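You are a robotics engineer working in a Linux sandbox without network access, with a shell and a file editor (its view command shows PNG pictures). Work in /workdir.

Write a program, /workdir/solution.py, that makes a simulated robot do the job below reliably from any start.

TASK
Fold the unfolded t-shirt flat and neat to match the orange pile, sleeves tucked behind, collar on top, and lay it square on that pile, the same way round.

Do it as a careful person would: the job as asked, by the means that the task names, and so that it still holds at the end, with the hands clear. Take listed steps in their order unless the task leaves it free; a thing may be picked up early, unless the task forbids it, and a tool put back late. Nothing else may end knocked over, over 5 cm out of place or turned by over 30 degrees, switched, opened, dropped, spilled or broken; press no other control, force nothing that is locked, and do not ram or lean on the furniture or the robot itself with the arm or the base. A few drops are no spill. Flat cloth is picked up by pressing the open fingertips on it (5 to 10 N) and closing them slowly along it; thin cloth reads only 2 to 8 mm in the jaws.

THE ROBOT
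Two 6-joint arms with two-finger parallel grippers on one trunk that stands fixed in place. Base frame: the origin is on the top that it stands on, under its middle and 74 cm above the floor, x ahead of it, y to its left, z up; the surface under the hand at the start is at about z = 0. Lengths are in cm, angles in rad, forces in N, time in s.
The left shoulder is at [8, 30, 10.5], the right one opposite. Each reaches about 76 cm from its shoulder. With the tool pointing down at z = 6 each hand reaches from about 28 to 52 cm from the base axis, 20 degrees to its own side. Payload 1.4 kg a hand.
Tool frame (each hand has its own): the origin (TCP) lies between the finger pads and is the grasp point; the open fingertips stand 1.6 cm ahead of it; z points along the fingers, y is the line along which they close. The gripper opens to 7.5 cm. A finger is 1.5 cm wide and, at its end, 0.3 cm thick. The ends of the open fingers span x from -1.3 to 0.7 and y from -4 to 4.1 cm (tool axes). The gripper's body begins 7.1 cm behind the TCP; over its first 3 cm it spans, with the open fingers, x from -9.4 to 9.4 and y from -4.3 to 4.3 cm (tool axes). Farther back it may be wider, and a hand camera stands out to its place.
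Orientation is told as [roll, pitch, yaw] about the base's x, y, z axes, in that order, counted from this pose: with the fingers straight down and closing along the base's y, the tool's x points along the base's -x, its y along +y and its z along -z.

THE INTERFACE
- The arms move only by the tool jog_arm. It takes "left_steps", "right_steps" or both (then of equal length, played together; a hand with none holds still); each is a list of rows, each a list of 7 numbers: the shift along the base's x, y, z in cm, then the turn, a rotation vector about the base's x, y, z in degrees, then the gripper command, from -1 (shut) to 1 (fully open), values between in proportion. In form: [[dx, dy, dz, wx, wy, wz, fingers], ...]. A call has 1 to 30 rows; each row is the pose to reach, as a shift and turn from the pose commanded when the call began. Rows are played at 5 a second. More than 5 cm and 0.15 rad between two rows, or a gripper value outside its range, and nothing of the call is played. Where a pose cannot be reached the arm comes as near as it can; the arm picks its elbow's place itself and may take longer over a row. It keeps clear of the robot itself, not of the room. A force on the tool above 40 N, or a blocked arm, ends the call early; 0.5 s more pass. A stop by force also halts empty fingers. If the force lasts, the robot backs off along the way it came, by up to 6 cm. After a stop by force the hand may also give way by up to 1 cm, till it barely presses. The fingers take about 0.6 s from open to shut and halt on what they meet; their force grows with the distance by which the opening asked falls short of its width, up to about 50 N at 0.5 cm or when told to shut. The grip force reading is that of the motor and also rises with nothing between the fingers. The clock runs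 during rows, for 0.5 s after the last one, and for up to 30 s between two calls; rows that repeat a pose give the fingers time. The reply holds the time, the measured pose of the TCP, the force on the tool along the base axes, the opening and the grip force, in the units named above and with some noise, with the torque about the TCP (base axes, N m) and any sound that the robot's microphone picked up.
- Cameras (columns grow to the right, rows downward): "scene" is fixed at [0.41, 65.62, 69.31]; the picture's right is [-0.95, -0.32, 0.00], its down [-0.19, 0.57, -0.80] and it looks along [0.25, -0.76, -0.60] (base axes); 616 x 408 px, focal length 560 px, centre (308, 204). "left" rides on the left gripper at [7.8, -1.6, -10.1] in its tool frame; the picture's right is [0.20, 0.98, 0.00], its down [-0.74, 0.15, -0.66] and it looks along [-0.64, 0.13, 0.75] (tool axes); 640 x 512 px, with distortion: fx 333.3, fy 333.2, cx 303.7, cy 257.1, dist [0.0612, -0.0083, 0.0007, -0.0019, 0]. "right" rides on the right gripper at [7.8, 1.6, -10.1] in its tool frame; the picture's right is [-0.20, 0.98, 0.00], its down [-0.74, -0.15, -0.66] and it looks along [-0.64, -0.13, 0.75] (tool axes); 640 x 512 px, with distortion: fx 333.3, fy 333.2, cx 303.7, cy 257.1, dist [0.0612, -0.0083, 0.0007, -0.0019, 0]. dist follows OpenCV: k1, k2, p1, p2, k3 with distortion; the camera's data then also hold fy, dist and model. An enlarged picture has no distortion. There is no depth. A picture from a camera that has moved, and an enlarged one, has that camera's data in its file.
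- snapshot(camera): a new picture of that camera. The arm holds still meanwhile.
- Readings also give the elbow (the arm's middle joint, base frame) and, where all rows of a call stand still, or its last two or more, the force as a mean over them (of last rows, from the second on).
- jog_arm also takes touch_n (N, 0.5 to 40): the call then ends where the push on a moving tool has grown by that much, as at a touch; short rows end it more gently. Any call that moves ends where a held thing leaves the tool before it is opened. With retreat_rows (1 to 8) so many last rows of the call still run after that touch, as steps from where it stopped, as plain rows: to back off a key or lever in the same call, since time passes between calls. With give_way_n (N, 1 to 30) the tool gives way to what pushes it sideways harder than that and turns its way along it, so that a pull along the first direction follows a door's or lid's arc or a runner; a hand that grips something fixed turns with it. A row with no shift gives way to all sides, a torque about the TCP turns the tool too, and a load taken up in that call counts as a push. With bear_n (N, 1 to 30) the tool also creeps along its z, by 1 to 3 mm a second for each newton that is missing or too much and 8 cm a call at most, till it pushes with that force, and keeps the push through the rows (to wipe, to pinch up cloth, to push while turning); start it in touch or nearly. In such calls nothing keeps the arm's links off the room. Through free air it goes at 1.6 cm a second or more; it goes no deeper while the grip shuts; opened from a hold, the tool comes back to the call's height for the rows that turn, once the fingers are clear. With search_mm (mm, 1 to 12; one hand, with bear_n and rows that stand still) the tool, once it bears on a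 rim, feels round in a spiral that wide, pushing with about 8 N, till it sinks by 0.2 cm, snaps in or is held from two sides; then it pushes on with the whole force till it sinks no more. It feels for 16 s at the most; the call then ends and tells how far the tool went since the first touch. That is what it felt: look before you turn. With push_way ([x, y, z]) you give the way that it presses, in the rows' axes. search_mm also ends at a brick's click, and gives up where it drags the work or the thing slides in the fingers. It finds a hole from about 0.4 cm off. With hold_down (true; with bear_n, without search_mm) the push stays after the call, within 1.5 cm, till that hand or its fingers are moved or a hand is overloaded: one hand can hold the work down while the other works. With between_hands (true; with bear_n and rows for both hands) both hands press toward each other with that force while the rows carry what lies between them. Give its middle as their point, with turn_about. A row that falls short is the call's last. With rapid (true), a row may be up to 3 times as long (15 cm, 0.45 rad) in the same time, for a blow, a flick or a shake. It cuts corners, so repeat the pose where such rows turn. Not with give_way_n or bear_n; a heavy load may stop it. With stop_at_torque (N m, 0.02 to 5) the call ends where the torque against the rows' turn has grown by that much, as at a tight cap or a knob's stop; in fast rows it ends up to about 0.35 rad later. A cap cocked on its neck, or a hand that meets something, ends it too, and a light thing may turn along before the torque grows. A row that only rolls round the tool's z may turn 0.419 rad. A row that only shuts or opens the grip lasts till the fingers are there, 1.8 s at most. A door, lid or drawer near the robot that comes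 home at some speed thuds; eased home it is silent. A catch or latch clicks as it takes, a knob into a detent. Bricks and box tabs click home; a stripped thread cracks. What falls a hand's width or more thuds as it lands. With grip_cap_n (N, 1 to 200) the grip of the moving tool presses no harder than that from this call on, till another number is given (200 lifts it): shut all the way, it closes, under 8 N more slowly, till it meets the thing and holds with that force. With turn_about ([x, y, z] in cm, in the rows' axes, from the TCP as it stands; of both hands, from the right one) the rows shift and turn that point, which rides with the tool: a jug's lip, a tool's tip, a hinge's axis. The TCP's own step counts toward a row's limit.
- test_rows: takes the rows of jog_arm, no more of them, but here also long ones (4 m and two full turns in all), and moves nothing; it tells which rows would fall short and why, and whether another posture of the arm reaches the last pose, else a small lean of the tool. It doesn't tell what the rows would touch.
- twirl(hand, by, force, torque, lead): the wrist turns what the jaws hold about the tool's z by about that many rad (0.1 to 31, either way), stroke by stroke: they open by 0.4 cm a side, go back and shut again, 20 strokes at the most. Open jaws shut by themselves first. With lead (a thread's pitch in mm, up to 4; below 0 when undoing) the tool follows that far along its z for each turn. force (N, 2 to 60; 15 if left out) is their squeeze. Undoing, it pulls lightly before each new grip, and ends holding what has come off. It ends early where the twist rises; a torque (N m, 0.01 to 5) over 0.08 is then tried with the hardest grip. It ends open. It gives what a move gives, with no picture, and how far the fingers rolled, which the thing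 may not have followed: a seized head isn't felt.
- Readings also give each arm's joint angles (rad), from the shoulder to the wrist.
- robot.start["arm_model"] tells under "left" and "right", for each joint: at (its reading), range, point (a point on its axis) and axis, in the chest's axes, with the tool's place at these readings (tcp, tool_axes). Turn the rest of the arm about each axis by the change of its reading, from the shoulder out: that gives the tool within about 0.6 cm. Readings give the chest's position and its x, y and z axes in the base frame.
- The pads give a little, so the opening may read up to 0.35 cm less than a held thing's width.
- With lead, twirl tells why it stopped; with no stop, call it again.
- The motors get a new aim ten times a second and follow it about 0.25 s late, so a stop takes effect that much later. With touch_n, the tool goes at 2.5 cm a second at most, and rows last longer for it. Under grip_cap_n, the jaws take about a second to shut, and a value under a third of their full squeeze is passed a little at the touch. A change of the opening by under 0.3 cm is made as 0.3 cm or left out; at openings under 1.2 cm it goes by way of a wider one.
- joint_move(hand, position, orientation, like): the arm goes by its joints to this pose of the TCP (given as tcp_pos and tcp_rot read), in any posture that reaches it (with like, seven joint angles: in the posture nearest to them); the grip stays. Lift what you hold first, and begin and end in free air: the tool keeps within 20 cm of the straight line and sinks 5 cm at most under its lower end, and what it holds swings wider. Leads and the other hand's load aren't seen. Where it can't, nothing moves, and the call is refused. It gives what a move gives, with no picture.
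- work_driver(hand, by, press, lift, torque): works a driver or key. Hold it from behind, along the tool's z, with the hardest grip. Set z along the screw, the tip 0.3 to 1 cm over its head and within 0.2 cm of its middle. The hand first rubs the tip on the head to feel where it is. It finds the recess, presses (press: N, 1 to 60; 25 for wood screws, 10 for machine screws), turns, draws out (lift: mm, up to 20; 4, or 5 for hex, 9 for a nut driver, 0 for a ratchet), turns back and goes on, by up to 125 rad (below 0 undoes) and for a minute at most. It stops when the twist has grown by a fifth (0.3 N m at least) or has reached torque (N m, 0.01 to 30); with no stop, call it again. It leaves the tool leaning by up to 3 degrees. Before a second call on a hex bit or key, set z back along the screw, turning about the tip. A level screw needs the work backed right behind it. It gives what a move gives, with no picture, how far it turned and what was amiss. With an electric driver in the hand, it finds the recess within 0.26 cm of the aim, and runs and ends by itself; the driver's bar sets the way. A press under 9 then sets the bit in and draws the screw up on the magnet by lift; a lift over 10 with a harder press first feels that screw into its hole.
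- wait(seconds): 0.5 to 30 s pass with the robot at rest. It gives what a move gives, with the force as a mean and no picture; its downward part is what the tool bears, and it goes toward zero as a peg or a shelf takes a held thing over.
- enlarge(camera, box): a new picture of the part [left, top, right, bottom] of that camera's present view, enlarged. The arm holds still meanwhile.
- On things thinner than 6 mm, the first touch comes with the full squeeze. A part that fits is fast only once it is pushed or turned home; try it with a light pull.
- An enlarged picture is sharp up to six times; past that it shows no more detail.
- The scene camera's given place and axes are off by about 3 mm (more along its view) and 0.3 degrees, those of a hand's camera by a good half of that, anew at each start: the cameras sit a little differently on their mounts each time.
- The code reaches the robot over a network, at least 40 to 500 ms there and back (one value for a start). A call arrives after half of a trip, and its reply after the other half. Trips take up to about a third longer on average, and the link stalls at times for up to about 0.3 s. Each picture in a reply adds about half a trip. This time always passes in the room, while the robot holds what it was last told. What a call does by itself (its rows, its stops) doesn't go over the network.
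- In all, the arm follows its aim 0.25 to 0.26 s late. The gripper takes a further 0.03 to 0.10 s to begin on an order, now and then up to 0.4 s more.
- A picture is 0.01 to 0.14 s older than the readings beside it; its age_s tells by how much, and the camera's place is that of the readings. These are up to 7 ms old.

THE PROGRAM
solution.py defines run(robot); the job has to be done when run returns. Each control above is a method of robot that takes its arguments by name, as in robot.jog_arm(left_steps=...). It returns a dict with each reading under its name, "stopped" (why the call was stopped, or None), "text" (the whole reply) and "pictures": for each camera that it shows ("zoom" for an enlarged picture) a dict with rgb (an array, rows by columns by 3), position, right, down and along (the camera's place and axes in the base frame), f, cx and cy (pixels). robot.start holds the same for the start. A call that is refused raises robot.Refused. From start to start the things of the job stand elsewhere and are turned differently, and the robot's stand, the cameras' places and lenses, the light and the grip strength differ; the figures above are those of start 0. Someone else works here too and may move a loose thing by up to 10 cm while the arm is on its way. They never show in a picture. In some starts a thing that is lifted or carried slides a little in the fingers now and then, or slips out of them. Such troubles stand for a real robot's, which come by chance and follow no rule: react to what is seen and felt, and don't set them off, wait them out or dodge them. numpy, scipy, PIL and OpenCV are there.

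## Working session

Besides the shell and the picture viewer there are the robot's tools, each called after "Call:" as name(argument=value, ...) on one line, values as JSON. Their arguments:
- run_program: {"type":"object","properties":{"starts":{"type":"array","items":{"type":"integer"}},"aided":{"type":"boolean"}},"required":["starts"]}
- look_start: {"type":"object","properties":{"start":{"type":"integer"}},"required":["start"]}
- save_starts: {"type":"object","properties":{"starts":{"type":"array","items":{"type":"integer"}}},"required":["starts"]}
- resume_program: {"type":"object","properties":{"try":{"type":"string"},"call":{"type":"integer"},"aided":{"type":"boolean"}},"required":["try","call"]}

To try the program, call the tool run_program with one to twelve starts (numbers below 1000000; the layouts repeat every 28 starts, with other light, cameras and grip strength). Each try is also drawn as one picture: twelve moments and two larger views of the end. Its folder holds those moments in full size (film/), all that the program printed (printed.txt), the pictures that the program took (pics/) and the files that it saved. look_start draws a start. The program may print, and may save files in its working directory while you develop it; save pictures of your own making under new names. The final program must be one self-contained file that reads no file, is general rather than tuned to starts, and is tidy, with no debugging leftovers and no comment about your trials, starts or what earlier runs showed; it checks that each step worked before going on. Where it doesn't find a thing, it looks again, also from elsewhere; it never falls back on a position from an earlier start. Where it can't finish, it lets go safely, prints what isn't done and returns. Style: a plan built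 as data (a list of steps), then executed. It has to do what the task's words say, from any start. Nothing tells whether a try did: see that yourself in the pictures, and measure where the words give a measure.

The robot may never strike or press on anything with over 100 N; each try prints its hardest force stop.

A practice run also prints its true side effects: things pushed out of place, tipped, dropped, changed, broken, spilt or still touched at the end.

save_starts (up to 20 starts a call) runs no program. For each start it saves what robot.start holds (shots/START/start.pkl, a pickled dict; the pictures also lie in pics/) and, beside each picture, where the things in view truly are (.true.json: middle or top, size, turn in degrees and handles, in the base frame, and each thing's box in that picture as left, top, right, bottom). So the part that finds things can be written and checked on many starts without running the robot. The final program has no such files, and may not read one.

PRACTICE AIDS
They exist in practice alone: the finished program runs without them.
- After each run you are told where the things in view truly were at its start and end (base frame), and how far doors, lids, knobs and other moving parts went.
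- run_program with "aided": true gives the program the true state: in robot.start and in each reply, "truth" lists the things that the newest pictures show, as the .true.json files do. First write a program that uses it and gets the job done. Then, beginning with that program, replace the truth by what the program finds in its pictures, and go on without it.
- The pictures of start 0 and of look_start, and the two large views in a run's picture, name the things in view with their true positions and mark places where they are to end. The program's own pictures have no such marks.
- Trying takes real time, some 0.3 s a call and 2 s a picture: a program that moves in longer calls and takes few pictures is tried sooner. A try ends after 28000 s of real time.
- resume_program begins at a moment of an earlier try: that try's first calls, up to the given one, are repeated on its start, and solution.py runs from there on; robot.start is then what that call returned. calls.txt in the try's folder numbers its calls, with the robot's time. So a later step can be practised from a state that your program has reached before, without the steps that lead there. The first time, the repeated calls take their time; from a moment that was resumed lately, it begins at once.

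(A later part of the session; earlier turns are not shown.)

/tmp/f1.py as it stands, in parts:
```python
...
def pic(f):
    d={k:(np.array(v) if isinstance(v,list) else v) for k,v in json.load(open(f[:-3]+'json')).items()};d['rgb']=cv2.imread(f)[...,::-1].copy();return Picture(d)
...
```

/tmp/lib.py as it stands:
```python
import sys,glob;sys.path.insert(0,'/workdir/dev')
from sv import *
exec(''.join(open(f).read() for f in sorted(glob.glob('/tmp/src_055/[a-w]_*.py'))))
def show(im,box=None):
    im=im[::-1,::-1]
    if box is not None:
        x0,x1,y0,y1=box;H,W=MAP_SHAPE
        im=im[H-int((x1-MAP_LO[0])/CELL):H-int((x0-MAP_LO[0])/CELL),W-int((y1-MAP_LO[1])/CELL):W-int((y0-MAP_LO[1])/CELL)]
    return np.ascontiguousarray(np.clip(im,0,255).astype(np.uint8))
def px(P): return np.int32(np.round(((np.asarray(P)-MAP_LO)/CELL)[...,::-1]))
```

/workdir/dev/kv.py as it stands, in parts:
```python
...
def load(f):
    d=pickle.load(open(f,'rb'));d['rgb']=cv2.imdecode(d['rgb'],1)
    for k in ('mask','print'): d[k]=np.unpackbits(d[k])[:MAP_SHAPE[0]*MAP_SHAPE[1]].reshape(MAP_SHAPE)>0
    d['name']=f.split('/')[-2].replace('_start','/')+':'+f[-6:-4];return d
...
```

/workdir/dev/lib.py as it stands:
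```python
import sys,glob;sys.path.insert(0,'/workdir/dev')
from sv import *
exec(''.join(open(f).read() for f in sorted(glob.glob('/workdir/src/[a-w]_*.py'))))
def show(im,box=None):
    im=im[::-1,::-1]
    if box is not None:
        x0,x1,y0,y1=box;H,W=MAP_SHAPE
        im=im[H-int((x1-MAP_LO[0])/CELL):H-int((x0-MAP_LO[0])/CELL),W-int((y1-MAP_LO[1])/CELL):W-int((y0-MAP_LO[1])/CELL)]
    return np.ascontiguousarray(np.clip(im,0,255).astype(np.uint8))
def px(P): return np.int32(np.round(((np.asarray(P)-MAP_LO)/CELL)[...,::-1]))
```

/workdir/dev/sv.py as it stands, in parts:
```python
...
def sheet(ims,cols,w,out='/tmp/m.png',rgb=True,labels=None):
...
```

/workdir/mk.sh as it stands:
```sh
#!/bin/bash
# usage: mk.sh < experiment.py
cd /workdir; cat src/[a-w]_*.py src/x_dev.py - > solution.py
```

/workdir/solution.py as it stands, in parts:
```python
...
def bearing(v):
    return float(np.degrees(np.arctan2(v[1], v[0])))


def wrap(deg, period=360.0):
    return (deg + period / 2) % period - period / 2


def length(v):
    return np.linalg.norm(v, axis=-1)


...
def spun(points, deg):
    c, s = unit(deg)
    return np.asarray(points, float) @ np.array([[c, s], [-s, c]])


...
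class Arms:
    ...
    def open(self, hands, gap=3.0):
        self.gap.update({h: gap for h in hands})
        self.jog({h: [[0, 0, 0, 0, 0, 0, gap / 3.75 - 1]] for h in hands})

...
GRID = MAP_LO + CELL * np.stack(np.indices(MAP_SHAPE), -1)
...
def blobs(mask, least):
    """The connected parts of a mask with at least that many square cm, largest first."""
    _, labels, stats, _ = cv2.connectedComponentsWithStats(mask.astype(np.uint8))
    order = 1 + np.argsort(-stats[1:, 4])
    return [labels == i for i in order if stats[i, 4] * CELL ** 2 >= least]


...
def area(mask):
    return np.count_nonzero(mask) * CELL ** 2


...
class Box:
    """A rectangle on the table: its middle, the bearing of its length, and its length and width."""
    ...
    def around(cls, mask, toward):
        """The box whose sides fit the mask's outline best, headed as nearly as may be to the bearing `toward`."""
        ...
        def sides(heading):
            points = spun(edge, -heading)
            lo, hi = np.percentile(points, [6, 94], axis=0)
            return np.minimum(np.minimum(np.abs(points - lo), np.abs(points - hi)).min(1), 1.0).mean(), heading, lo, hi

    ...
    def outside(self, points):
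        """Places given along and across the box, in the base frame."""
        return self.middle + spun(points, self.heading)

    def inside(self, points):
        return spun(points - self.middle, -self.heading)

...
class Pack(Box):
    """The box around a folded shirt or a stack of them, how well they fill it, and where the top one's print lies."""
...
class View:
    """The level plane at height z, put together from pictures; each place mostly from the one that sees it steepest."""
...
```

View /tmp/m.png

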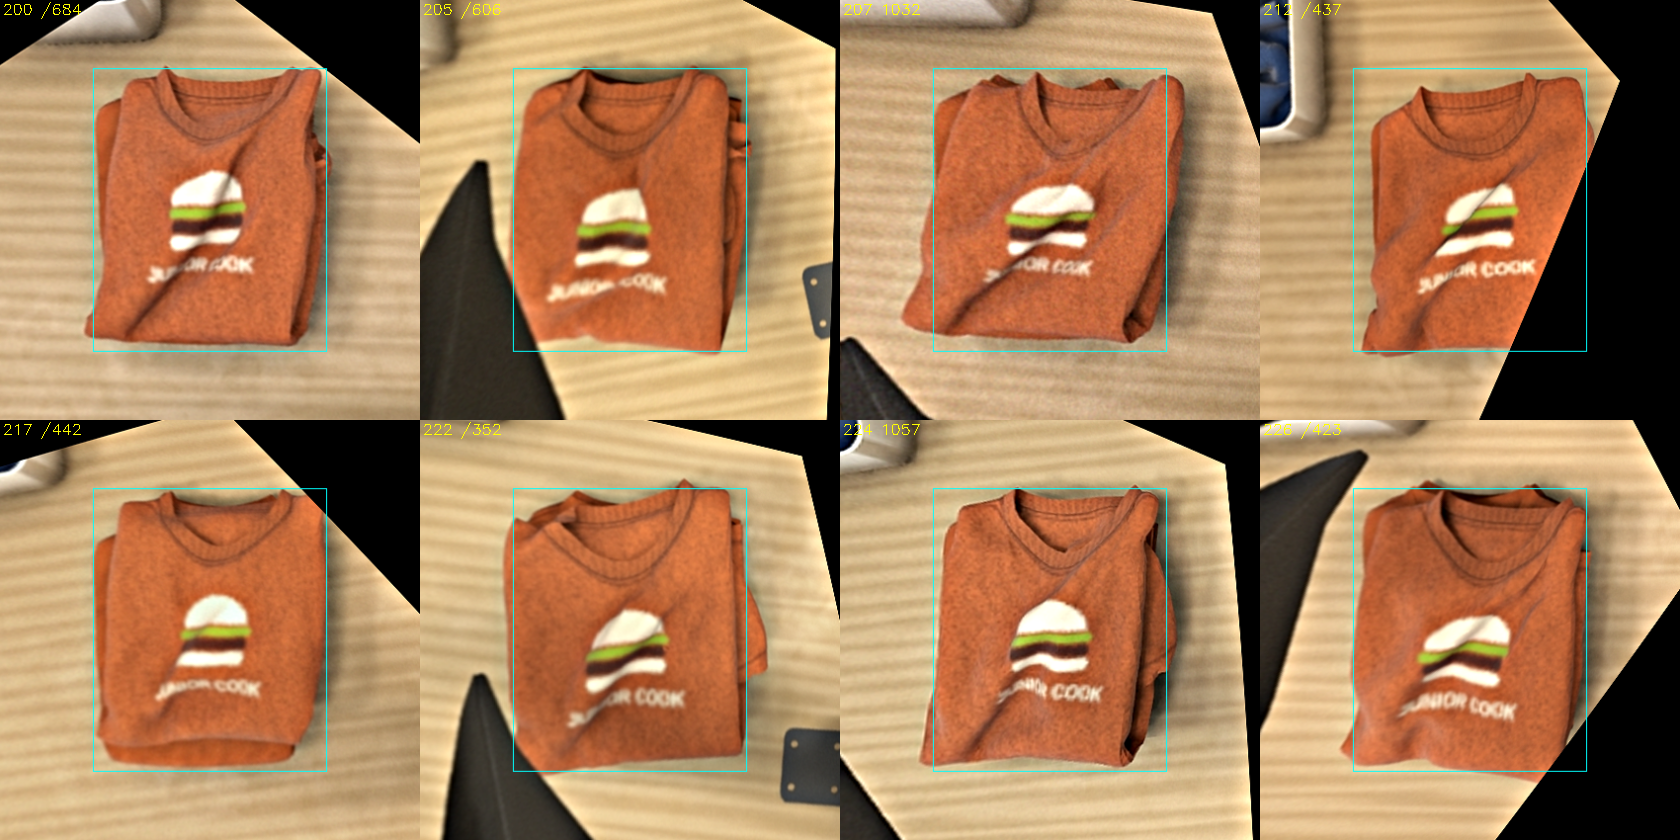

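```bash
cd /workdir && grep -h "bend, keys" runs/05[6-9]_start*/solution.py runs/065_start169/solution.py | sort | uniq -c; for r in 056 057 058 059; do f=$(ls runs/${r}_start*/solution.py | head -1); echo $r; grep -h "bend, keys\|^LEAD\|^SHEAR\|^BIAS\|corner, turn" $f | cut -c1-150; done
cat > /tmp/c9.py <<'E'
import sys,glob,re;sys.path.insert(0,'/workdir/dev')
from kv import *
class V:pass
def pk(d,toward):
    v=V();v.print=d['print'];return Pack(v,d['mask'],toward)
for R in sys.argv[1:]:
  for r in sorted(glob.glob(f'/workdir/runs/{R}_start*')):
    pack=None
    for f in sorted(glob.glob(r+'/view*.pkl')):
        d=load(f)
        if d['tag']=='check_pack':
            P=d['lines'][0][0]
            try: pack=pk(d,bearing(P[0]-P[3]));t0=d['truth']['orange t-shirt']
            except Trouble: pack=None
        if d['tag'] in('check_stack','square_up') and pack:
            t=d['truth']['orange t-shirt'];P=d['lines'][0][0];pile=Box(P[:4].mean(0),bearing(P[0]-P[3]),(length(P[0]-P[3]),length(P[0]-P[1])));p=d['truth'].get('folded orange t-shirt')
            top=Box(p['centre'][:2],p['yaw']+90,(22.9,18.9))
            if p['centre'][2]<2: top.heading+=3;top.middle=top.outside((-1.2,-0.3))
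            N=top.inside(np.array(t['neck'][:2]));M=top.inside(np.array(t['centre'][:2]));C=top.inside(np.array(t['corners'])[:,:2])
            st=pile.inside(pack.outside((pack.size/2-2.3)*[-1,1]));n0=spun(np.array(t0['neck'][:2])-t0['centre'][:2],-pack.heading)
            F=lambda v:' '.join(f'{x:5.1f}' for x in np.atleast_1d(v))
            print(d['name'][1:],'pile',F(pile.middle),f'{pile.heading:4.0f} dh{wrap(top.heading-pile.heading):3.0f} start',F(st),f'turn{wrap(pile.heading-pack.heading):4.0f} n0 {n0[1]:4.1f} | mid',F(M),'box',F(C.mean(0)),'neck',F(N),'skew',F(N[1]-M[1]))
            pack=None
E
echo "" | ./mk.sh; python /tmp/c9.py 057 058 059 06; python /tmp/c9.py 060 061 062 063 064 065; cp /tmp/final_070.py solution.py
```

```text
     13         R, bend, keys = arms.pose(LEFT)[1], pile.outside((13.7, -0.42 * pile.inside(start)[0])), []
     12         R, bend, keys = arms.pose(LEFT)[1], pile.outside((13.7, -10.0)), []
     24         R, bend, keys = arms.pose(LEFT)[1], pile.outside((15.0, -8.5)), []
056
SHEAR = 1.2                                 # how far the lower half stays behind when the folded shirt is drawn leftward
        R, bend, keys = arms.pose(LEFT)[1], pile.outside((15.0, -8.5)), []
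057
BIAS = 0.8                                  # how far to the left of the collar the middle of that width lies
SHEAR = 1.0                                 # how far the lower half stays behind when the folded shirt is drawn leftward
        corner, turn = (pack.size / 2 - 2.3) * [-1, 1], wrap(pile.heading + 3 - pack.heading)
        R, bend, keys = arms.pose(LEFT)[1], pile.outside((15.0, -8.5)), []
058
BIAS = 0.4                                  # how far to the left of the collar the middle of that width lies
SHEAR = 1.0                                 # how far the lower half stays behind when the folded shirt is drawn leftward
        corner, turn = (pack.size / 2 - 2.3) * [-1, 1], wrap(pile.heading + 1.5 - pack.heading)
        R, bend, keys = arms.pose(LEFT)[1], pile.outside((13.7, -10.0)), []
059
BIAS = 0.4                                  # how far to the left of the collar the middle of that width lies
SHEAR = 1.0                                 # how far the lower half stays behind when the folded shirt is drawn leftward
LEAD = np.array([-0.8, 0.1])                # how far that corner is drawn past its place, as it gathers in the fingers
        corner, turn = (pack.size / 2 - 2.3) * [-1, 1], wrap(pile.heading + 1.5 - pack.heading)
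        R, bend, keys = arms.pose(LEFT)[1], pile.outside((13.7, -0.42 * pile.inside(start)[0])), []
57/112:16 pile  17.4  64.4   -8 dh  0 start  34.4 -25.9 turn  -9 n0 -0.7 | mid  -0.7   1.3 box   0.5   1.7 neck  10.7   3.1 skew   1.8
57/114:23 pile  18.2  51.1   -3 dh -0 start  28.3 -26.6 turn  31 n0 -3.8 | mid   0.8   0.2 box   1.1   0.8 neck  11.4   0.0 skew  -0.1
57/119:16 pile  22.0  50.8   19 dh -1 start  11.5 -33.1 turn  49 n0 -2.6 | mid  -2.1  -1.1 box  -1.6  -1.1 neck   9.4  -1.7 skew  -0.7
57/133:11 pile  19.5  64.1  -10 dh  1 start  29.9 -23.7 turn  11 n0 -3.1 | mid  -1.0   1.5 box  -0.7   1.5 neck  10.3   0.5 skew  -0.9
57/133:25 pile  19.4  64.5  -10 dh  1 start  29.9 -24.8 turn  -1 n0 -0.9 | mid  -1.5   1.0 box  -0.2   1.9 neck  10.6   3.1 skew   2.1
57/134:16 pile  17.2  73.3    1 dh  1 start  26.9 -37.5 turn  20 n0 -2.3 | mid  -1.1  -0.5 box  -0.4   0.2 neck  10.6  -1.0 skew  -0.5
57/137:11 pile  17.4  72.7    4 dh  1 start  27.2 -44.3 turn   4 n0  0.0 | mid  -1.1   0.4 box  -0.3   1.6 neck   9.8   3.2 skew   2.8
57/138:16 pile  17.5  53.5    4 dh  1 start  24.9 -28.5 turn  39 n0  0.1 | mid  -1.5   0.2 box  -0.4   1.3 neck  10.2   2.0 skew   1.8
57/139:11 pile  19.4  69.5    2 dh  1 start  25.7 -36.7 turn  11 n0 -3.7 | mid  -0.7   0.4 box   0.1   0.5 neck  10.8  -0.8 skew  -1.2
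58/140:16 pile  18.1  64.5   -9 dh  1 start  33.1 -26.1 turn  -2 n0 -1.0 | mid  -0.3   1.2 box   0.3   1.4 neck  10.7   2.0 skew   0.9
58/141:17 pile  18.7  63.2   -2 dh  0 start  27.4 -30.8 turn   6 n0  0.6 | mid  -0.7  -1.0 box   0.1  -0.6 neck  10.1   0.9 skew   1.9
58/142:20 pile  18.7  51.1   -3 dh  0 start  29.7 -23.8 turn  31 n0 -1.8 | mid   0.0   0.2 box   0.6   0.9 neck  11.4   1.8 skew   1.6
58/143:23 pile  22.5  61.2    7 dh -0 start  19.7 -27.0 turn  25 n0 -3.2 | mid   0.3  -0.1 box   1.0  -0.1 neck  11.6  -2.2 skew  -2.1
58/145:12 pile  26.2  39.2    8 dh -4 start  15.0 -27.4 turn  49 n0  2.2 | mid  -0.5  -1.5 box   0.3   0.2 neck  10.6   1.5 skew   3.0
58/146:20 pile  18.0  72.7    5 dh -0 start  24.1 -42.8 turn  13 n0 -1.0 | mid  -0.9  -0.8 box   0.1   0.3 neck  11.2   0.3 skew   1.1
58/147:16 pile  21.9  50.7   17 dh  1 start  13.6 -32.1 turn  42 n0 -3.7 | mid  -1.9  -1.9 box  -1.4  -1.4 neck   9.2  -5.5 skew  -3.5
58/148:19 pile  17.3  73.7    1 dh  2 start  28.4 -40.7 turn   3 n0 -1.8 | mid  -0.6   0.2 box   0.2   0.4 neck  10.2  -0.2 skew  -0.4
58/149:25 pile  18.9  53.6  -14 dh  0 start  31.3 -19.1 turn  11 n0 -2.8 | mid  -0.3   0.2 box   0.8   0.4 neck  10.9  -1.2 skew  -1.4
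58/153:12 pile  17.5  51.3    4 dh  0 start  23.6 -28.2 turn  30 n0 -0.1 | mid  -0.2   0.3 box   0.1   1.0 neck  11.1   2.1 skew   1.8
58/156:18 pile  26.8  42.8   -4 dh  1 start  16.9 -29.1 turn  23 n0  0.2 | mid  -2.0  -1.4 box  -0.2  -1.5 neck  10.2  -1.0 skew   0.3
59/150:11 pile  28.0  62.0  -22 dh  0 start  29.9 -17.5 turn  -2 n0 -2.6 | mid   0.9  -0.6 box   1.6  -0.2 neck  11.3  -1.3 skew  -0.7
59/152:20 pile  17.6  68.6    1 dh  1 start  24.0 -33.4 turn  12 n0 -1.1 | mid  -1.6  -1.0 box  -0.8  -0.5 neck  10.6  -2.6 skew  -1.6
59/154:23 pile  17.5  70.0    1 dh -1 start  26.9 -38.3 turn   5 n0  0.2 | mid  -1.3  -1.0 box  -0.8  -0.5 neck  10.1  -0.3 skew   0.7
59/157:15 pile  21.5  51.2   25 dh  1 start  12.5 -32.6 turn  56 n0 -2.7 | mid  -0.1  -0.7 box   1.0  -0.9 neck  10.7  -2.4 skew  -1.7
59/157:26 pile  19.8  51.4   23 dh  3 start  12.7 -34.3 turn  51 n0 -1.1 | mid  -1.9   1.6 box  -0.7   1.1 neck  10.2   1.6 skew   0.0
59/158:38 pile  26.5  41.2    1 dh  0 start  14.5 -30.0 turn  44 n0 -3.3 | mid   0.6  -0.2 box   1.4  -0.8 neck  12.5  -2.0 skew  -1.8
59/159:13 pile  17.7  72.7    1 dh -0 start  26.2 -35.0 turn  25 n0  0.2 | mid  -0.7  -1.3 box  -0.5  -0.6 neck  10.6  -0.6 skew   0.7
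59/163:16 pile  20.3  60.4   30 dh  1 start   9.8 -32.3 turn  35 n0 -2.0 | mid  -0.4   0.8 box   0.4   1.1 neck  11.8   0.7 skew  -0.1
59/164:34 pile  18.6  53.7   -1 dh -0 start  28.3 -27.9 turn  33 n0 -3.3 | mid   0.0  -1.5 box   0.0  -0.9 neck  10.5  -3.3 skew  -1.8
65/169:11 pile  18.3  63.5   -2 dh  0 start  27.6 -31.1 turn   5 n0 -1.5 | mid  -0.8   0.2 box   0.2   0.7 neck  10.7   0.0 skew  -0.2
65/175:12 pile  21.8  50.9   18 dh  0 start  12.3 -33.2 turn  45 n0 -1.5 | mid  -0.4  -0.2 box  -0.1   0.7 neck   8.5   0.1 skew   0.4
65/189:18 pile  19.3  63.9  -10 dh  1 start  30.6 -24.0 turn   6 n0 -3.5 | mid  -0.5   0.3 box  -0.0   0.3 neck  10.2  -2.2 skew  -2.6
65/196:20 pile  18.2  64.4   -8 dh  0 start  28.0 -22.4 turn  12 n0 -1.0 | mid   0.4   0.2 box   0.9   0.4 neck  12.0   3.5 skew   3.3
```

```bash
cd /workdir && cat > /tmp/c10.py <<'E'
import sys,glob,re;sys.path.insert(0,'/workdir/dev')
from kv import *
for R in sys.argv[1:]:
  for r in sorted(glob.glob(f'/workdir/runs/{R}_start*')):
    row=[];last=None
    for f in sorted(glob.glob(r+'/view*.pkl')):
        d=pickle.load(open(f,'rb'));t=d['truth'].get('orange t-shirt')
        if d['tag']=='fold_sleeve': last=d
        if d['tag'] in('check_pack','check_stack','square_up') and last and t:
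            out=[]
            if d['tag']=='check_pack':
                P=last['lines'][0][0];h=bearing(P[8]-P[0]);t0=last['truth']['orange t-shirt'];C=spun(np.array(t0['own_corners'])[:,:2]-t0['centre'][:2],-h);n=spun(np.array(t0['neck'][:2])-t0['centre'][:2],-h)
                print(f'\n{r[-13:]} strip R {C[2,1]:5.1f} L {C[3,1]:5.1f} n {n[1]:4.1f}',end='')
            P=d['lines'][0][0];h=bearing(P[0]-P[3]);C=spun(np.array(t['own_corners'])[:,:2]-t['centre'][:2],-h);n=spun(np.array(t['neck'][:2])-t['centre'][:2],-h)
            print(f" | {d['tag'][6:]} R {C[2,0]:5.1f} {C[2,1]:5.1f} L {C[3,1]:5.1f} n {n[1]:4.1f}",end='')
E
echo "" | ./mk.sh; python /tmp/c10.py 057 058 059 065; cp /tmp/final_070.py solution.py
```

```text
/057_start112 strip R   3.9 L  -2.2 n -1.5 | pack R  -0.7   1.2 L  -1.5 n -0.7 | _up R  -0.4   1.4 L  -1.6 n  1.9
/057_start114 strip R   4.6 L  -0.5 n -0.4 | pack R  -2.6  -5.5 L  -2.0 n -3.8 | _up R  -1.0  -6.7 L  -2.3 n -0.2 | _up R  -1.6  -6.4 L  -2.5 n -1.3
/057_start119 strip R   2.6 L  -0.2 n -0.2 | pack R   0.0  -3.7 L   6.5 n -2.6 | _up R   0.3  -4.3 L   5.9 n -0.9
/057_start122 strip R   4.0 L  -2.4 n -1.3 | pack R   0.6   5.8 L  -3.6 n -1.0
/057_start125 strip R   2.8 L  -2.9 n -2.3 | pack R   2.3  -3.9 L  -1.9 n -4.0
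/057_start133 strip R   3.0 L   2.0 n -0.8 | pack R  -1.5  -4.7 L   0.6 n -3.1 | _up R  -0.4  -5.1 L   0.7 n -0.7
/057_start133 strip R   4.2 L  -3.0 n -0.3 | pack R   0.6   4.3 L  -3.6 n -0.9 | _up R   0.4   4.3 L  -3.8 n  2.4
/057_start134 strip R   6.4 L  -2.1 n -0.9 | pack R  -1.4  -4.6 L  -2.7 n -2.3 | _up R  -0.5  -5.5 L  -3.0 n -0.3
/057_start137 strip R   2.6 L   3.1 n  0.3 | pack R   1.3   1.3 L   5.9 n  0.0 | _up R   2.4   1.1 L   5.0 n  3.0
/057_start138 strip R   5.3 L  -3.5 n -1.4 | pack R  -1.8  -9.9 L  -2.0 n  0.1 | _up R  -0.5 -10.5 L  -2.4 n  1.9
/057_start139 strip R   4.9 L  -3.0 n -1.5 | pack R   1.7   5.9 L  -3.9 n -3.7 | _up R   0.8   5.6 L  -3.6 n -1.1
/058_start140 strip R   2.5 L  -2.6 n -1.5 | pack R   2.5   0.5 L  -3.4 n -1.0 | _up R   2.7   0.2 L  -4.1 n  1.0
/058_start141 strip R   1.1 L  -2.0 n -2.8 | pack R   3.9   3.0 L  -0.9 n  0.6 | _up R   4.4   2.1 L  -2.2 n  1.9
/058_start142 strip R   4.4 L  -4.5 n -1.1 | pack R  -0.4   4.3 L  -3.9 n -1.8 | _up R  -0.1   4.3 L  -3.9 n  1.7
/058_start143 strip R   3.7 L  -2.5 n -0.4 | pack R  -3.1  -5.9 L  -4.1 n -3.2 | _up R  -2.8  -6.2 L  -4.1 n -2.1 | _up R  -2.8  -6.1 L  -4.1 n -2.1
/058_start145 strip R   2.7 L  -4.6 n -4.0 | pack R  -1.6  -4.6 L  -2.4 n  2.2 | _up R  -1.7  -5.2 L  -3.0 n  2.3
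/058_start146 strip R   3.9 L  -3.9 n -1.3 | pack R   1.2   3.1 L  -3.5 n -1.0 | _up R   1.3   2.4 L  -4.3 n  1.0
/058_start147 strip R   5.3 L  -2.2 n  3.1 | pack R  -1.4  -6.9 L  -3.9 n -3.7 | _up R  -1.8  -7.3 L  -4.1 n -3.4
/058_start148 strip R   3.5 L  -2.1 n -0.9 | pack R   1.5  -2.4 L  -3.0 n -1.8 | _up R   2.4  -3.1 L  -3.8 n -0.1 | _up R   2.0  -3.1 L  -3.9 n -1.1
/058_start149 strip R   2.1 L  -3.7 n -1.4 | pack R   0.9  -0.3 L  -4.0 n -2.8 | _up R   1.5  -0.7 L  -4.1 n -1.3 | _up R   2.2  -0.8 L  -3.9 n -1.8
/058_start153 strip R   1.3 L  -6.5 n -3.1 | pack R   2.3   3.3 L  -4.9 n -0.1 | _up R   2.6   3.0 L  -4.8 n  1.9
/058_start156 strip R  -3.6 L  -4.2 n -4.6 | pack R   2.2  -2.0 L  -3.1 n  0.2 | _up R   2.6  -2.9 L  -3.2 n  0.5
/059_start150 strip R   4.8 L  -1.2 n  0.1 | pack R   3.3   0.2 L  -3.3 n -2.6 | stack R   3.6   0.2 L  -3.9 n -0.7
/059_start150 strip R  -5.9 L   1.7 n -4.5 | pack R   5.6  -6.6 L   7.4 n -1.7
/059_start152 strip R   2.0 L  -3.8 n -0.2 | pack R   1.2  -1.6 L  -4.1 n -1.1 | stack R   1.6  -1.9 L  -4.2 n -1.5
/059_start154 strip R   2.3 L  -0.6 n -0.5 | pack R   3.1   3.5 L   0.6 n  0.2 | stack R   3.2   3.5 L   0.1 n  0.5
/059_start157 strip R   5.0 L  -3.3 n -1.2 | pack R   1.7   3.4 L  -3.3 n -2.7 | stack R   2.0   2.5 L  -3.5 n -1.5
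/059_start157 strip R   2.5 L  -2.4 n -1.2 | pack R   3.4   2.8 L  -3.8 n -1.1 | stack R   3.2   2.3 L  -4.2 n  0.6
/059_start158 strip R   5.2 L  -3.3 n -0.8 | pack R   3.5   5.2 L  -5.1 n -3.3 | stack R   3.1   5.4 L  -5.4 n -1.8
/059_start159 strip R   0.5 L  -0.8 n -0.7 | pack R  -5.0  -5.4 L  -1.3 n  0.2 | stack R  -4.9  -5.2 L  -2.2 n  0.7
/059_start160 strip R   0.1 L  -2.9 n -0.6 | pack R   0.2 -12.6 L  -2.7 n -1.9
/059_start163 strip R   3.9 L  -4.1 n -1.8 | pack R   3.4   3.0 L  -3.3 n -2.0 | stack R   3.6   3.1 L  -3.0 n  0.0
/059_start164 strip R   6.3 L  -2.7 n -2.2 | pack R  -1.3  -7.4 L  -1.8 n -3.3 | stack R  -1.8  -7.3 L  -2.7 n -1.9
/059_start168 strip R  -3.8 L  -2.7 n -3.7 | pack R  -4.0 -15.9 L  -3.3 n  1.8
/065_start169 strip R   4.5 L  -2.4 n  0.3 | pack R   1.1   3.4 L  -3.5 n -1.5 | stack R   2.1   3.5 L  -4.2 n -0.1
/065_start175 strip R   4.2 L  -3.0 n -0.6 | pack R   3.6  -2.1 L  -2.5 n -1.5 | stack R   4.7  -2.4 L  -2.9 n  0.4
/065_start189 strip R   3.6 L  -2.5 n -1.5 | pack R   0.3   4.0 L  -3.7 n -3.5 | stack R   1.1  -0.5 L  -4.3 n -2.4
/065_start196 strip R  -4.9 L   4.9 n -0.6 | pack R  -0.5  -4.4 L   6.0 n -1.0 | stack R   3.3  -9.6 L   6.5 n  3.3
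```

```bash
cd /workdir && echo "" | ./mk.sh; cat > /tmp/f2.py <<'E'
import sys;sys.path.insert(0,'/tmp')
from f1 import *
S={200:(19,72,-91,-2),202:(19,72,-85,-1),205:(19,53,-104,-2),207:(19,73,-89,-2),209:(19,51,-86,-2),214:(27,41,-90,-2),217:(19,64,-100,-2),219:(20,60,-59,-1),222:(18,54,-85,-2),224:(18,64,-100,-2),226:(18,51,-93,-2)}
for s,(x,y,h,i) in S.items():
    F=sorted(glob.glob(f'/workdir/runs/070_start{s}/pics/*_left.png'),key=lambda f:int(f.split('/')[-1].split('_')[0]))
    p=pic(F[i]);v=View([p],5.5);ft=View([p],0.0);near=length(GRID-(x,y))<24
    m=blobs(v.cloth&near&(ft.cloth|~ft.seen),0)[0];b=Pack(v,m,h+90);E=b.inside(b.edge)
    print(s,b.size.round(1),f'fill {b.fill:.3f} jut {b.jut:.1f}','sides(fold,right,collar,left)',(np.r_[-E.min(0),E.max(0)]-np.tile(b.size/2,2)).round(1),'emblem',b.emblem.round(1),'w',round(b.emblem_width*3.46,1),'eye',b.inside(p.eye[:2]).round(),p.eye[2].round())
E
python /tmp/f2.py; cat > /tmp/c11.py <<'E'
import sys,glob,re;sys.path.insert(0,'/workdir/dev')
from kv import *
class V:pass
for R in sys.argv[1:]:
  for r in sorted(glob.glob(f'/workdir/runs/{R}_start*')):
    for f in sorted(glob.glob(r+'/view*.pkl')):
        d=pickle.load(open(f,'rb'))
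        if d['tag'] in('check_pack','check_stack','square_up'):
            d=load(f);t=d['truth']['orange t-shirt'];P=d['lines'][0][0];h=bearing(P[0]-P[3]);v=V();v.print=d['print']
            try: b=Pack(v,d['mask'],h)
            except Trouble: continue
            C=spun(np.array(t['own_corners'])[:,:2]-t['centre'][:2],-h);E=b.inside(b.edge)
            if d['tag']=='check_pack': print(f'\n{r[-13:]}',end='');n=0
            n+=1
            if n<3: print(f" | R {C[2,1]:5.1f} w {b.size[1]:.1f} f {b.fill:.2f} j",(np.r_[-E.min(0),E.max(0)]-np.tile(b.size/2,2)).round(1),end='')
E
python /tmp/c11.py 057 058 059 065;  cp /tmp/final_070.py solution.py
```

```text
200 [21.3 18.1] fill 0.946 jut 0.9 sides(fold,right,collar,left) [0.1 0.3 0.6 0.9] emblem [-0.9  0.2] w 6.3 eye [-13. -12.] 54.0
202 [22.6 18.8] fill 0.969 jut 1.4 sides(fold,right,collar,left) [0.4 0.  1.4 0.4] emblem [-2.  -0.5] w 7.3 eye [  1. -30.] 53.0
205 [21.5 18.3] fill 0.949 jut 0.9 sides(fold,right,collar,left) [0.4 0.1 0.9 0.1] emblem [-2.6  0.9] w 6.7 eye [ 12. -12.] 41.0
207 [21.3 19.1] fill 0.944 jut 0.9 sides(fold,right,collar,left) [0.2 0.2 0.9 0.9] emblem [-1.1 -0.6] w 6.6 eye [ -3. -18.] 51.0
209 [22.3 19.9] fill 0.951 jut 0.7 sides(fold,right,collar,left) [0.2 0.2 0.6 0.7] emblem [-2.1 -0.4] w 7.2 eye [ 2. -6.] 46.0
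214 [21.2 18.6] fill 0.944 jut 0.9 sides(fold,right,collar,left) [0.1 0.1 0.9 0.2] emblem [-2.1 -1.8] w 6.6 eye [1. 0.] 41.0
217 [21.5 18.4] fill 0.942 jut 0.5 sides(fold,right,collar,left) [0.1 0.2 0.5 0.1] emblem [-0.8 -0.2] w 6.1 eye [  3. -12.] 52.0
219 [22.8 17.6] fill 0.910 jut 0.6 sides(fold,right,collar,left) [0.5 0.1 0.6 0.1] emblem [-1.4  0.7] w 5.8 eye [ -5. -14.] 51.0
222 [21.6 20.3] fill 0.937 jut 0.6 sides(fold,right,collar,left) [0.3 0.5 0.6 0.2] emblem [-2.4  0.6] w 6.9 eye [  5. -10.] 44.0
224 [21.7 18.2] fill 0.903 jut 0.9 sides(fold,right,collar,left) [0.5 0.4 0.9 0.5] emblem [-1.4 -0.7] w 6.0 eye [  8. -18.] 45.0
226 [22.5 17.1] fill 0.967 jut 0.5 sides(fold,right,collar,left) [0.4 0.2 0.5 0.3] emblem [-2.5 -0.4] w 7.1 eye [  9. -17.] 38.0

/057_start112 | R   1.2 w 19.1 f 0.89 j [0.  0.3 0.3 0.3] | R   1.4 w 19.1 f 0.93 j [0.3 0.6 0.9 0.3]
/057_start114 | R  -5.5 w 18.2 f 0.94 j [0.1 0.4 0.9 0.5] | R  -6.7 w 19.0 f 0.95 j [0.1 0.1 0.7 0.1]
/057_start119 | R  -3.7 w 18.4 f 0.93 j [0.2 0.2 0.9 0.5] | R  -4.3 w 19.1 f 0.96 j [0.2 0.2 0.5 0.2]
/057_start122 | R   5.8 w 19.0 f 0.93 j [0.1 0.2 0.7 0.4]
/057_start125 | R  -3.9 w 18.7 f 0.93 j [0.1 0.2 0.7 0.7]
/057_start133 | R  -4.7 w 18.3 f 0.90 j [0.2 0.2 0.4 0.2] | R  -5.1 w 18.8 f 0.93 j [0.2 0.7 0.7 0.5]
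/057_start133 | R   4.3 w 17.9 f 0.89 j [0.1 0.5 0.8 0.4] | R   4.3 w 18.7 f 0.93 j [0.1 0.2 0.5 0.9]
/057_start134 | R  -4.6 w 17.2 f 0.92 j [0.1 0.3 1.2 0.6] | R  -5.5 w 17.7 f 0.96 j [0.4 0.5 0.7 0.2]
/057_start137 | R   1.3 w 17.8 f 0.91 j [0.  0.2 0.2 0.4] | R   1.1 w 19.2 f 0.91 j [0.3 0.2 0.7 0.3]
/057_start138 | R  -9.9 w 18.9 f 0.90 j [0.2 0.7 1.3 0.6] | R -10.5 w 19.7 f 0.94 j [0.7 0.5 1.1 0.7]
/057_start139 | R   5.9 w 18.8 f 0.90 j [0.1 0.4 1.2 0.4] | R   5.6 w 18.4 f 0.95 j [0.4 0.3 1.6 0.2]
/058_start140 | R   0.5 w 18.8 f 0.93 j [0.2 0.1 0.6 1.2] | R   0.2 w 18.8 f 0.93 j [0.1 0.2 1.2 0.6]
/058_start141 | R   3.0 w 18.6 f 0.91 j [0.2 0.4 0.7 0.4] | R   2.1 w 19.5 f 0.93 j [0.1 0.5 0.6 0.6]
/058_start142 | R   4.3 w 18.9 f 0.93 j [0.2 0.1 1.3 0.6] | R   4.3 w 19.8 f 0.94 j [0.2 0.2 1.  0.3]
/058_start143 | R  -5.9 w 18.6 f 0.93 j [0.1 0.1 0.6 0.4] | R  -6.2 w 18.0 f 0.95 j [0.2 0.2 1.4 0.3]
/058_start145 | R  -4.6 w 18.0 f 0.89 j [0.1 0.4 0.9 0.4] | R  -5.2 w 19.9 f 0.93 j [0.2 0.2 0.6 0.2]
/058_start146 | R   3.1 w 17.2 f 0.92 j [0.1 0.2 0.6 0.3] | R   2.4 w 17.3 f 0.95 j [0.2 0.8 0.7 0.7]
/058_start147 | R  -6.9 w 18.0 f 0.91 j [0.1 0.7 0.3 0.7] | R  -7.3 w 19.4 f 0.96 j [0.5 0.6 0.6 0.3]
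/058_start148 | R  -2.4 w 18.8 f 0.90 j [0.2 0.2 0.5 0.5] | R  -3.1 w 17.6 f 0.96 j [0.  0.2 1.  0.4]
/058_start149 | R  -0.3 w 17.9 f 0.94 j [0.1 0.2 0.5 0.9] | R  -0.7 w 18.5 f 0.95 j [0.2 0.1 1.7 0.2]
/058_start153 | R   3.3 w 17.4 f 0.96 j [0.1 0.1 0.6 0.1] | R   3.0 w 18.9 f 0.96 j [0.1 0.4 0.8 0.3]
/058_start156 | R  -2.0 w 17.6 f 0.92 j [0.2 0.2 0.5 0.3] | R  -2.9 w 19.9 f 0.94 j [0.5 0.1 0.4 0.2]
/059_start150 | R   0.2 w 18.5 f 0.89 j [0.1 0.1 1.3 0.4] | R   0.2 w 19.6 f 0.90 j [0.2 0.2 0.8 0.1]
/059_start150 | R  -6.6 w 19.8 f 0.87 j [0.4 0.8 0.7 0.1]
/059_start152 | R  -1.6 w 18.8 f 0.90 j [0.4 0.1 0.6 0.9] | R  -1.9 w 18.0 f 0.96 j [0.5 0.1 0.6 0.6]
/059_start154 | R   3.5 w 17.8 f 0.92 j [0.1 0.1 0.4 0.6] | R   3.5 w 17.4 f 0.97 j [0.4 0.  0.6 1. ]
/059_start157 | R   3.4 w 19.5 f 0.89 j [0.1 0.1 0.7 1. ] | R   2.5 w 20.2 f 0.93 j [0.2 0.2 0.4 0.1]
/059_start157 | R   2.8 w 18.7 f 0.93 j [0.1 0.3 0.6 0.9] | R   2.3 w 19.0 f 0.94 j [0.5 0.3 0.8 1.1]
/059_start158 | R   5.2 w 18.6 f 0.90 j [0.2 0.7 0.5 0.1] | R   5.4 w 18.4 f 0.93 j [0.1 0.4 0.8 0.9]
/059_start159 | R  -5.4 w 18.2 f 0.95 j [0.1 0.2 0.7 0.3] | R  -5.2 w 19.4 f 0.95 j [0.1 0.2 0.8 0.4]
/059_start160 | R -12.6 w 19.9 f 0.87 j [0.1 1.1 0.9 0.2]
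/059_start163 | R   3.0 w 18.0 f 0.90 j [0.1 0.9 1.  0.7] | R   3.1 w 18.0 f 0.96 j [0.4 0.3 0.9 0.4]
/059_start164 | R  -7.4 w 18.1 f 0.96 j [0.1 1.  0.8 0.3] | R  -7.3 w 20.8 f 0.92 j [0.1 0.3 0.4 0.1]
/059_start168 | R -15.9 w 24.3 f 0.86 j [0.2 0.9 0.4 0.3]
/065_start169 | R   3.4 w 18.1 f 0.92 j [0.2 0.2 0.4 0.4] | R   3.5 w 17.4 f 0.96 j [0.2 0.2 0.8 0.5]
/065_start175 | R  -2.1 w 18.6 f 0.87 j [0.5 0.2 0.6 0.5] | R  -2.4 w 18.1 f 0.90 j [0.1 0.1 0.9 0.4]
/065_start189 | R   4.0 w 18.7 f 0.92 j [0.2 1.  1.  0.8] | R  -0.5 w 17.6 f 0.93 j [0.8 0.3 1.1 0.7]
/065_start196 | R  -4.4 w 18.3 f 0.93 j [0.1 0.1 0.7 0.2] | R  -9.6 w 23.6 f 0.89 j [0.4 0.4 0.5 0.2]
```

```bash
cd /workdir && echo "" | ./mk.sh; cat >> /tmp/f1.py <<'E'
def j2(b):
    a,c=b.inside(b.edge).T;k=np.abs(a)<b.size[0]/2-2.5
    return np.array([(s*c).max()-np.median(s*c[k&(s*c>0)]) for s in (-1,1)]).round(1)
E
sed -i "s/'eye',b.inside(p.eye\[:2\]).round(),p.eye\[2\].round())/'J2',j2(b))/" /tmp/f2.py; python /tmp/f2.py | awk '{print $1,$(NF-2),$(NF-1),$NF}'; sed -i "s/^from kv import \*/from kv import *\nsys.path.insert(0,'\/tmp');from f1 import j2/; s/(np.r_\[-E.min(0),E.max(0)\]-np.tile(b.size\/2,2)).round(1)/j2(b)/" /tmp/c11.py; python /tmp/c11.py 057 058 059 065;  cp /tmp/final_070.py solution.py
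```

```text
200 [0.7 1. ]
202 J2 [0. 0.6]
205 J2 [0.2 0.2]
207 J2 [0.6 1.1]
209 J2 [0.3 0.9]
214 J2 [0.2 0.3]
217 J2 [0.4 0.2]
219 J2 [0.1 0.3]
222 J2 [1.3 0.3]
224 J2 [1.2 1.1]
226 J2 [0.3 0.4]

/057_start112 | R   1.2 w 19.1 f 0.89 j [0.6 1.2] | R   1.4 w 19.1 f 0.93 j [1.2 0.5]
/057_start114 | R  -5.5 w 18.2 f 0.94 j [0.8 0.7] | R  -6.7 w 19.0 f 0.95 j [0.2 0.2]
/057_start119 | R  -3.7 w 18.4 f 0.93 j [0.5 0.9] | R  -4.3 w 19.1 f 0.96 j [0.2 0.3]
/057_start122 | R   5.8 w 19.0 f 0.93 j [0.4 1. ]
/057_start125 | R  -3.9 w 18.7 f 0.93 j [0.4 1.5]
/057_start133 | R  -4.7 w 18.3 f 0.90 j [0.8 0.4] | R  -5.1 w 18.8 f 0.93 j [1.4 0.7]
/057_start133 | R   4.3 w 17.9 f 0.89 j [0.8 1.3] | R   4.3 w 18.7 f 0.93 j [0.7 1.1]
/057_start134 | R  -4.6 w 17.2 f 0.92 j [0.6 1.6] | R  -5.5 w 17.7 f 0.96 j [0.9 0.3]
/057_start137 | R   1.3 w 17.8 f 0.91 j [0.4 0.8] | R   1.1 w 19.2 f 0.91 j [0.4 0.6]
/057_start138 | R  -9.9 w 18.9 f 0.90 j [1.1 0.9] | R -10.5 w 19.7 f 0.94 j [0.9 0.9]
/057_start139 | R   5.9 w 18.8 f 0.90 j [0.6 1.7] | R   5.6 w 18.4 f 0.95 j [0.6 0.4]
/058_start140 | R   0.5 w 18.8 f 0.93 j [0.2 1.5] | R   0.2 w 18.8 f 0.93 j [0.2 0.9]
/058_start141 | R   3.0 w 18.6 f 0.91 j [1.  0.8] | R   2.1 w 19.5 f 0.93 j [0.9 0.7]
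/058_start142 | R   4.3 w 18.9 f 0.93 j [0.2 1.2] | R   4.3 w 19.8 f 0.94 j [0.6 0.5]
/058_start143 | R  -5.9 w 18.6 f 0.93 j [0.3 0.8] | R  -6.2 w 18.0 f 0.95 j [0.4 0.5]
/058_start145 | R  -4.6 w 18.0 f 0.89 j [1.2 0.9] | R  -5.2 w 19.9 f 0.93 j [0.6 0.4]
/058_start146 | R   3.1 w 17.2 f 0.92 j [0.3 0.9] | R   2.4 w 17.3 f 0.95 j [1.4 0.8]
/058_start147 | R  -6.9 w 18.0 f 0.91 j [1.1 1.9] | R  -7.3 w 19.4 f 0.96 j [0.6 0.5]
/058_start148 | R  -2.4 w 18.8 f 0.90 j [0.3 1.6] | R  -3.1 w 17.6 f 0.96 j [0.2 0.6]
/058_start149 | R  -0.3 w 17.9 f 0.94 j [0.7 1. ] | R  -0.7 w 18.5 f 0.95 j [0.2 0.4]
/058_start153 | R   3.3 w 17.4 f 0.96 j [0.2 0.3] | R   3.0 w 18.9 f 0.96 j [0.6 0.4]
/058_start156 | R  -2.0 w 17.6 f 0.92 j [0.3 0.7] | R  -2.9 w 19.9 f 0.94 j [0.2 0.2]
/059_start150 | R   0.2 w 18.5 f 0.89 j [0.2 0.7] | R   0.2 w 19.6 f 0.90 j [0.5 0.2]
/059_start150 | R  -6.6 w 19.8 f 0.87 j [2.5 0.3]
/059_start152 | R  -1.6 w 18.8 f 0.90 j [0.2 2.1] | R  -1.9 w 18.0 f 0.96 j [0.2 0.7]
/059_start154 | R   3.5 w 17.8 f 0.92 j [0.2 1.6] | R   3.5 w 17.4 f 0.97 j [0.2 1. ]
/059_start157 | R   3.4 w 19.5 f 0.89 j [0.3 2.3] | R   2.5 w 20.2 f 0.93 j [0.3 0.2]
/059_start157 | R   2.8 w 18.7 f 0.93 j [0.5 1.2] | R   2.3 w 19.0 f 0.94 j [0.8 1.3]
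/059_start158 | R   5.2 w 18.6 f 0.90 j [0.9 0.5] | R   5.4 w 18.4 f 0.93 j [1.  1.2]
/059_start159 | R  -5.4 w 18.2 f 0.95 j [0.4 0.6] | R  -5.2 w 19.4 f 0.95 j [0.6 0.5]
/059_start160 | R -12.6 w 19.9 f 0.87 j [2.2 0.3]
/059_start163 | R   3.0 w 18.0 f 0.90 j [1.  1.9] | R   3.1 w 18.0 f 0.96 j [0.4 0.5]
/059_start164 | R  -7.4 w 18.1 f 0.96 j [1.2 0.4] | R  -7.3 w 20.8 f 0.92 j [0.5 0.2]
/059_start168 | R -15.9 w 24.3 f 0.86 j [2.4 0.6]
/065_start169 | R   3.4 w 18.1 f 0.92 j [0.2 1.2] | R   3.5 w 17.4 f 0.96 j [0.3 0.6]
/065_start175 | R  -2.1 w 18.6 f 0.87 j [0.3 1.4] | R  -2.4 w 18.1 f 0.90 j [0.2 0.6]
/065_start189 | R   4.0 w 18.7 f 0.92 j [1.2 1.6] | R  -0.5 w 17.6 f 0.93 j [0.5 0.9]
/065_start196 | R  -4.4 w 18.3 f 0.93 j [0.2 0.3] | R  -9.6 w 23.6 f 0.89 j [1.3 0.3]
```

```bash
cd /workdir && echo "" | ./mk.sh; cat > /tmp/f3.py <<'E'
import sys;sys.path.insert(0,'/tmp')
from f1 import *
def snaps(r,s):
    F=sorted([f for f in glob.glob(f'/workdir/runs/{r}_start{s}/pics/*.png') if '/000_' not in f],key=lambda f:int(f.split('/')[-1].split('_')[0]))
    C=[l.split() for l in open(f'/workdir/runs/{r}_start{s}/calls.txt') if 'snapshot' in l]
    assert len(F)==len(C),(len(F),len(C));return [(int(c[0]),float(c[1]),f) for c,f in zip(C,F)]
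def groups(S):
    G=[[S[0]]]
    for a,b in zip(S,S[1:]):
        if b[0]-a[0]<=3: G[-1].append(b)
        else: G.append([b])
    return G
if __name__=='__main__':
    I=[];N=[]
    for a in sys.argv[3:]:
        r,s,x,y,h,t=a.split(':');G=groups([k for k in snaps(r,s) if k[1]<=float(t)+1]);mid=np.array([float(x),float(y)])
        best=lambda g,c:max(g,key=lambda k:area(View([pic(k[2])],4).cloth&(length(GRID-c)<14)))[2]
        pk=G[-2][-1][2];v=View([pic(k[2]) for k in G[-2][-2:]],2.5);B=[b for b in blobs(v.cloth&(length(GRID-mid)>17),150)]
        c=GRID[B[0]].mean(0);f=best(G[-2],c);b=Box.around(B[0],0)
        I+= [top(f,c,b.heading,2.5),top(best(G[-1],mid),mid,float(h)+90)];N+=[f'{s} pack {c.round()} {b.heading}',f'{s} {t}']
    sheet(I,int(sys.argv[1]),int(sys.argv[2]),labels=N)
E
python /tmp/f3.py 6 300 070:200:19:72:-91:873 070:207:19:73:-89:1899 070:219:20:60:-59:1623 070:219:20:60:-59:2179 070:219:20:60:-59:2823 070:224:18:64:-100:1679 070:207:19:73:-89:2934 070:224:18:64:-100:3045 070:222:18:54:-85:921; cp /tmp/final_070.py solution.py
```

```text
(no output)
```

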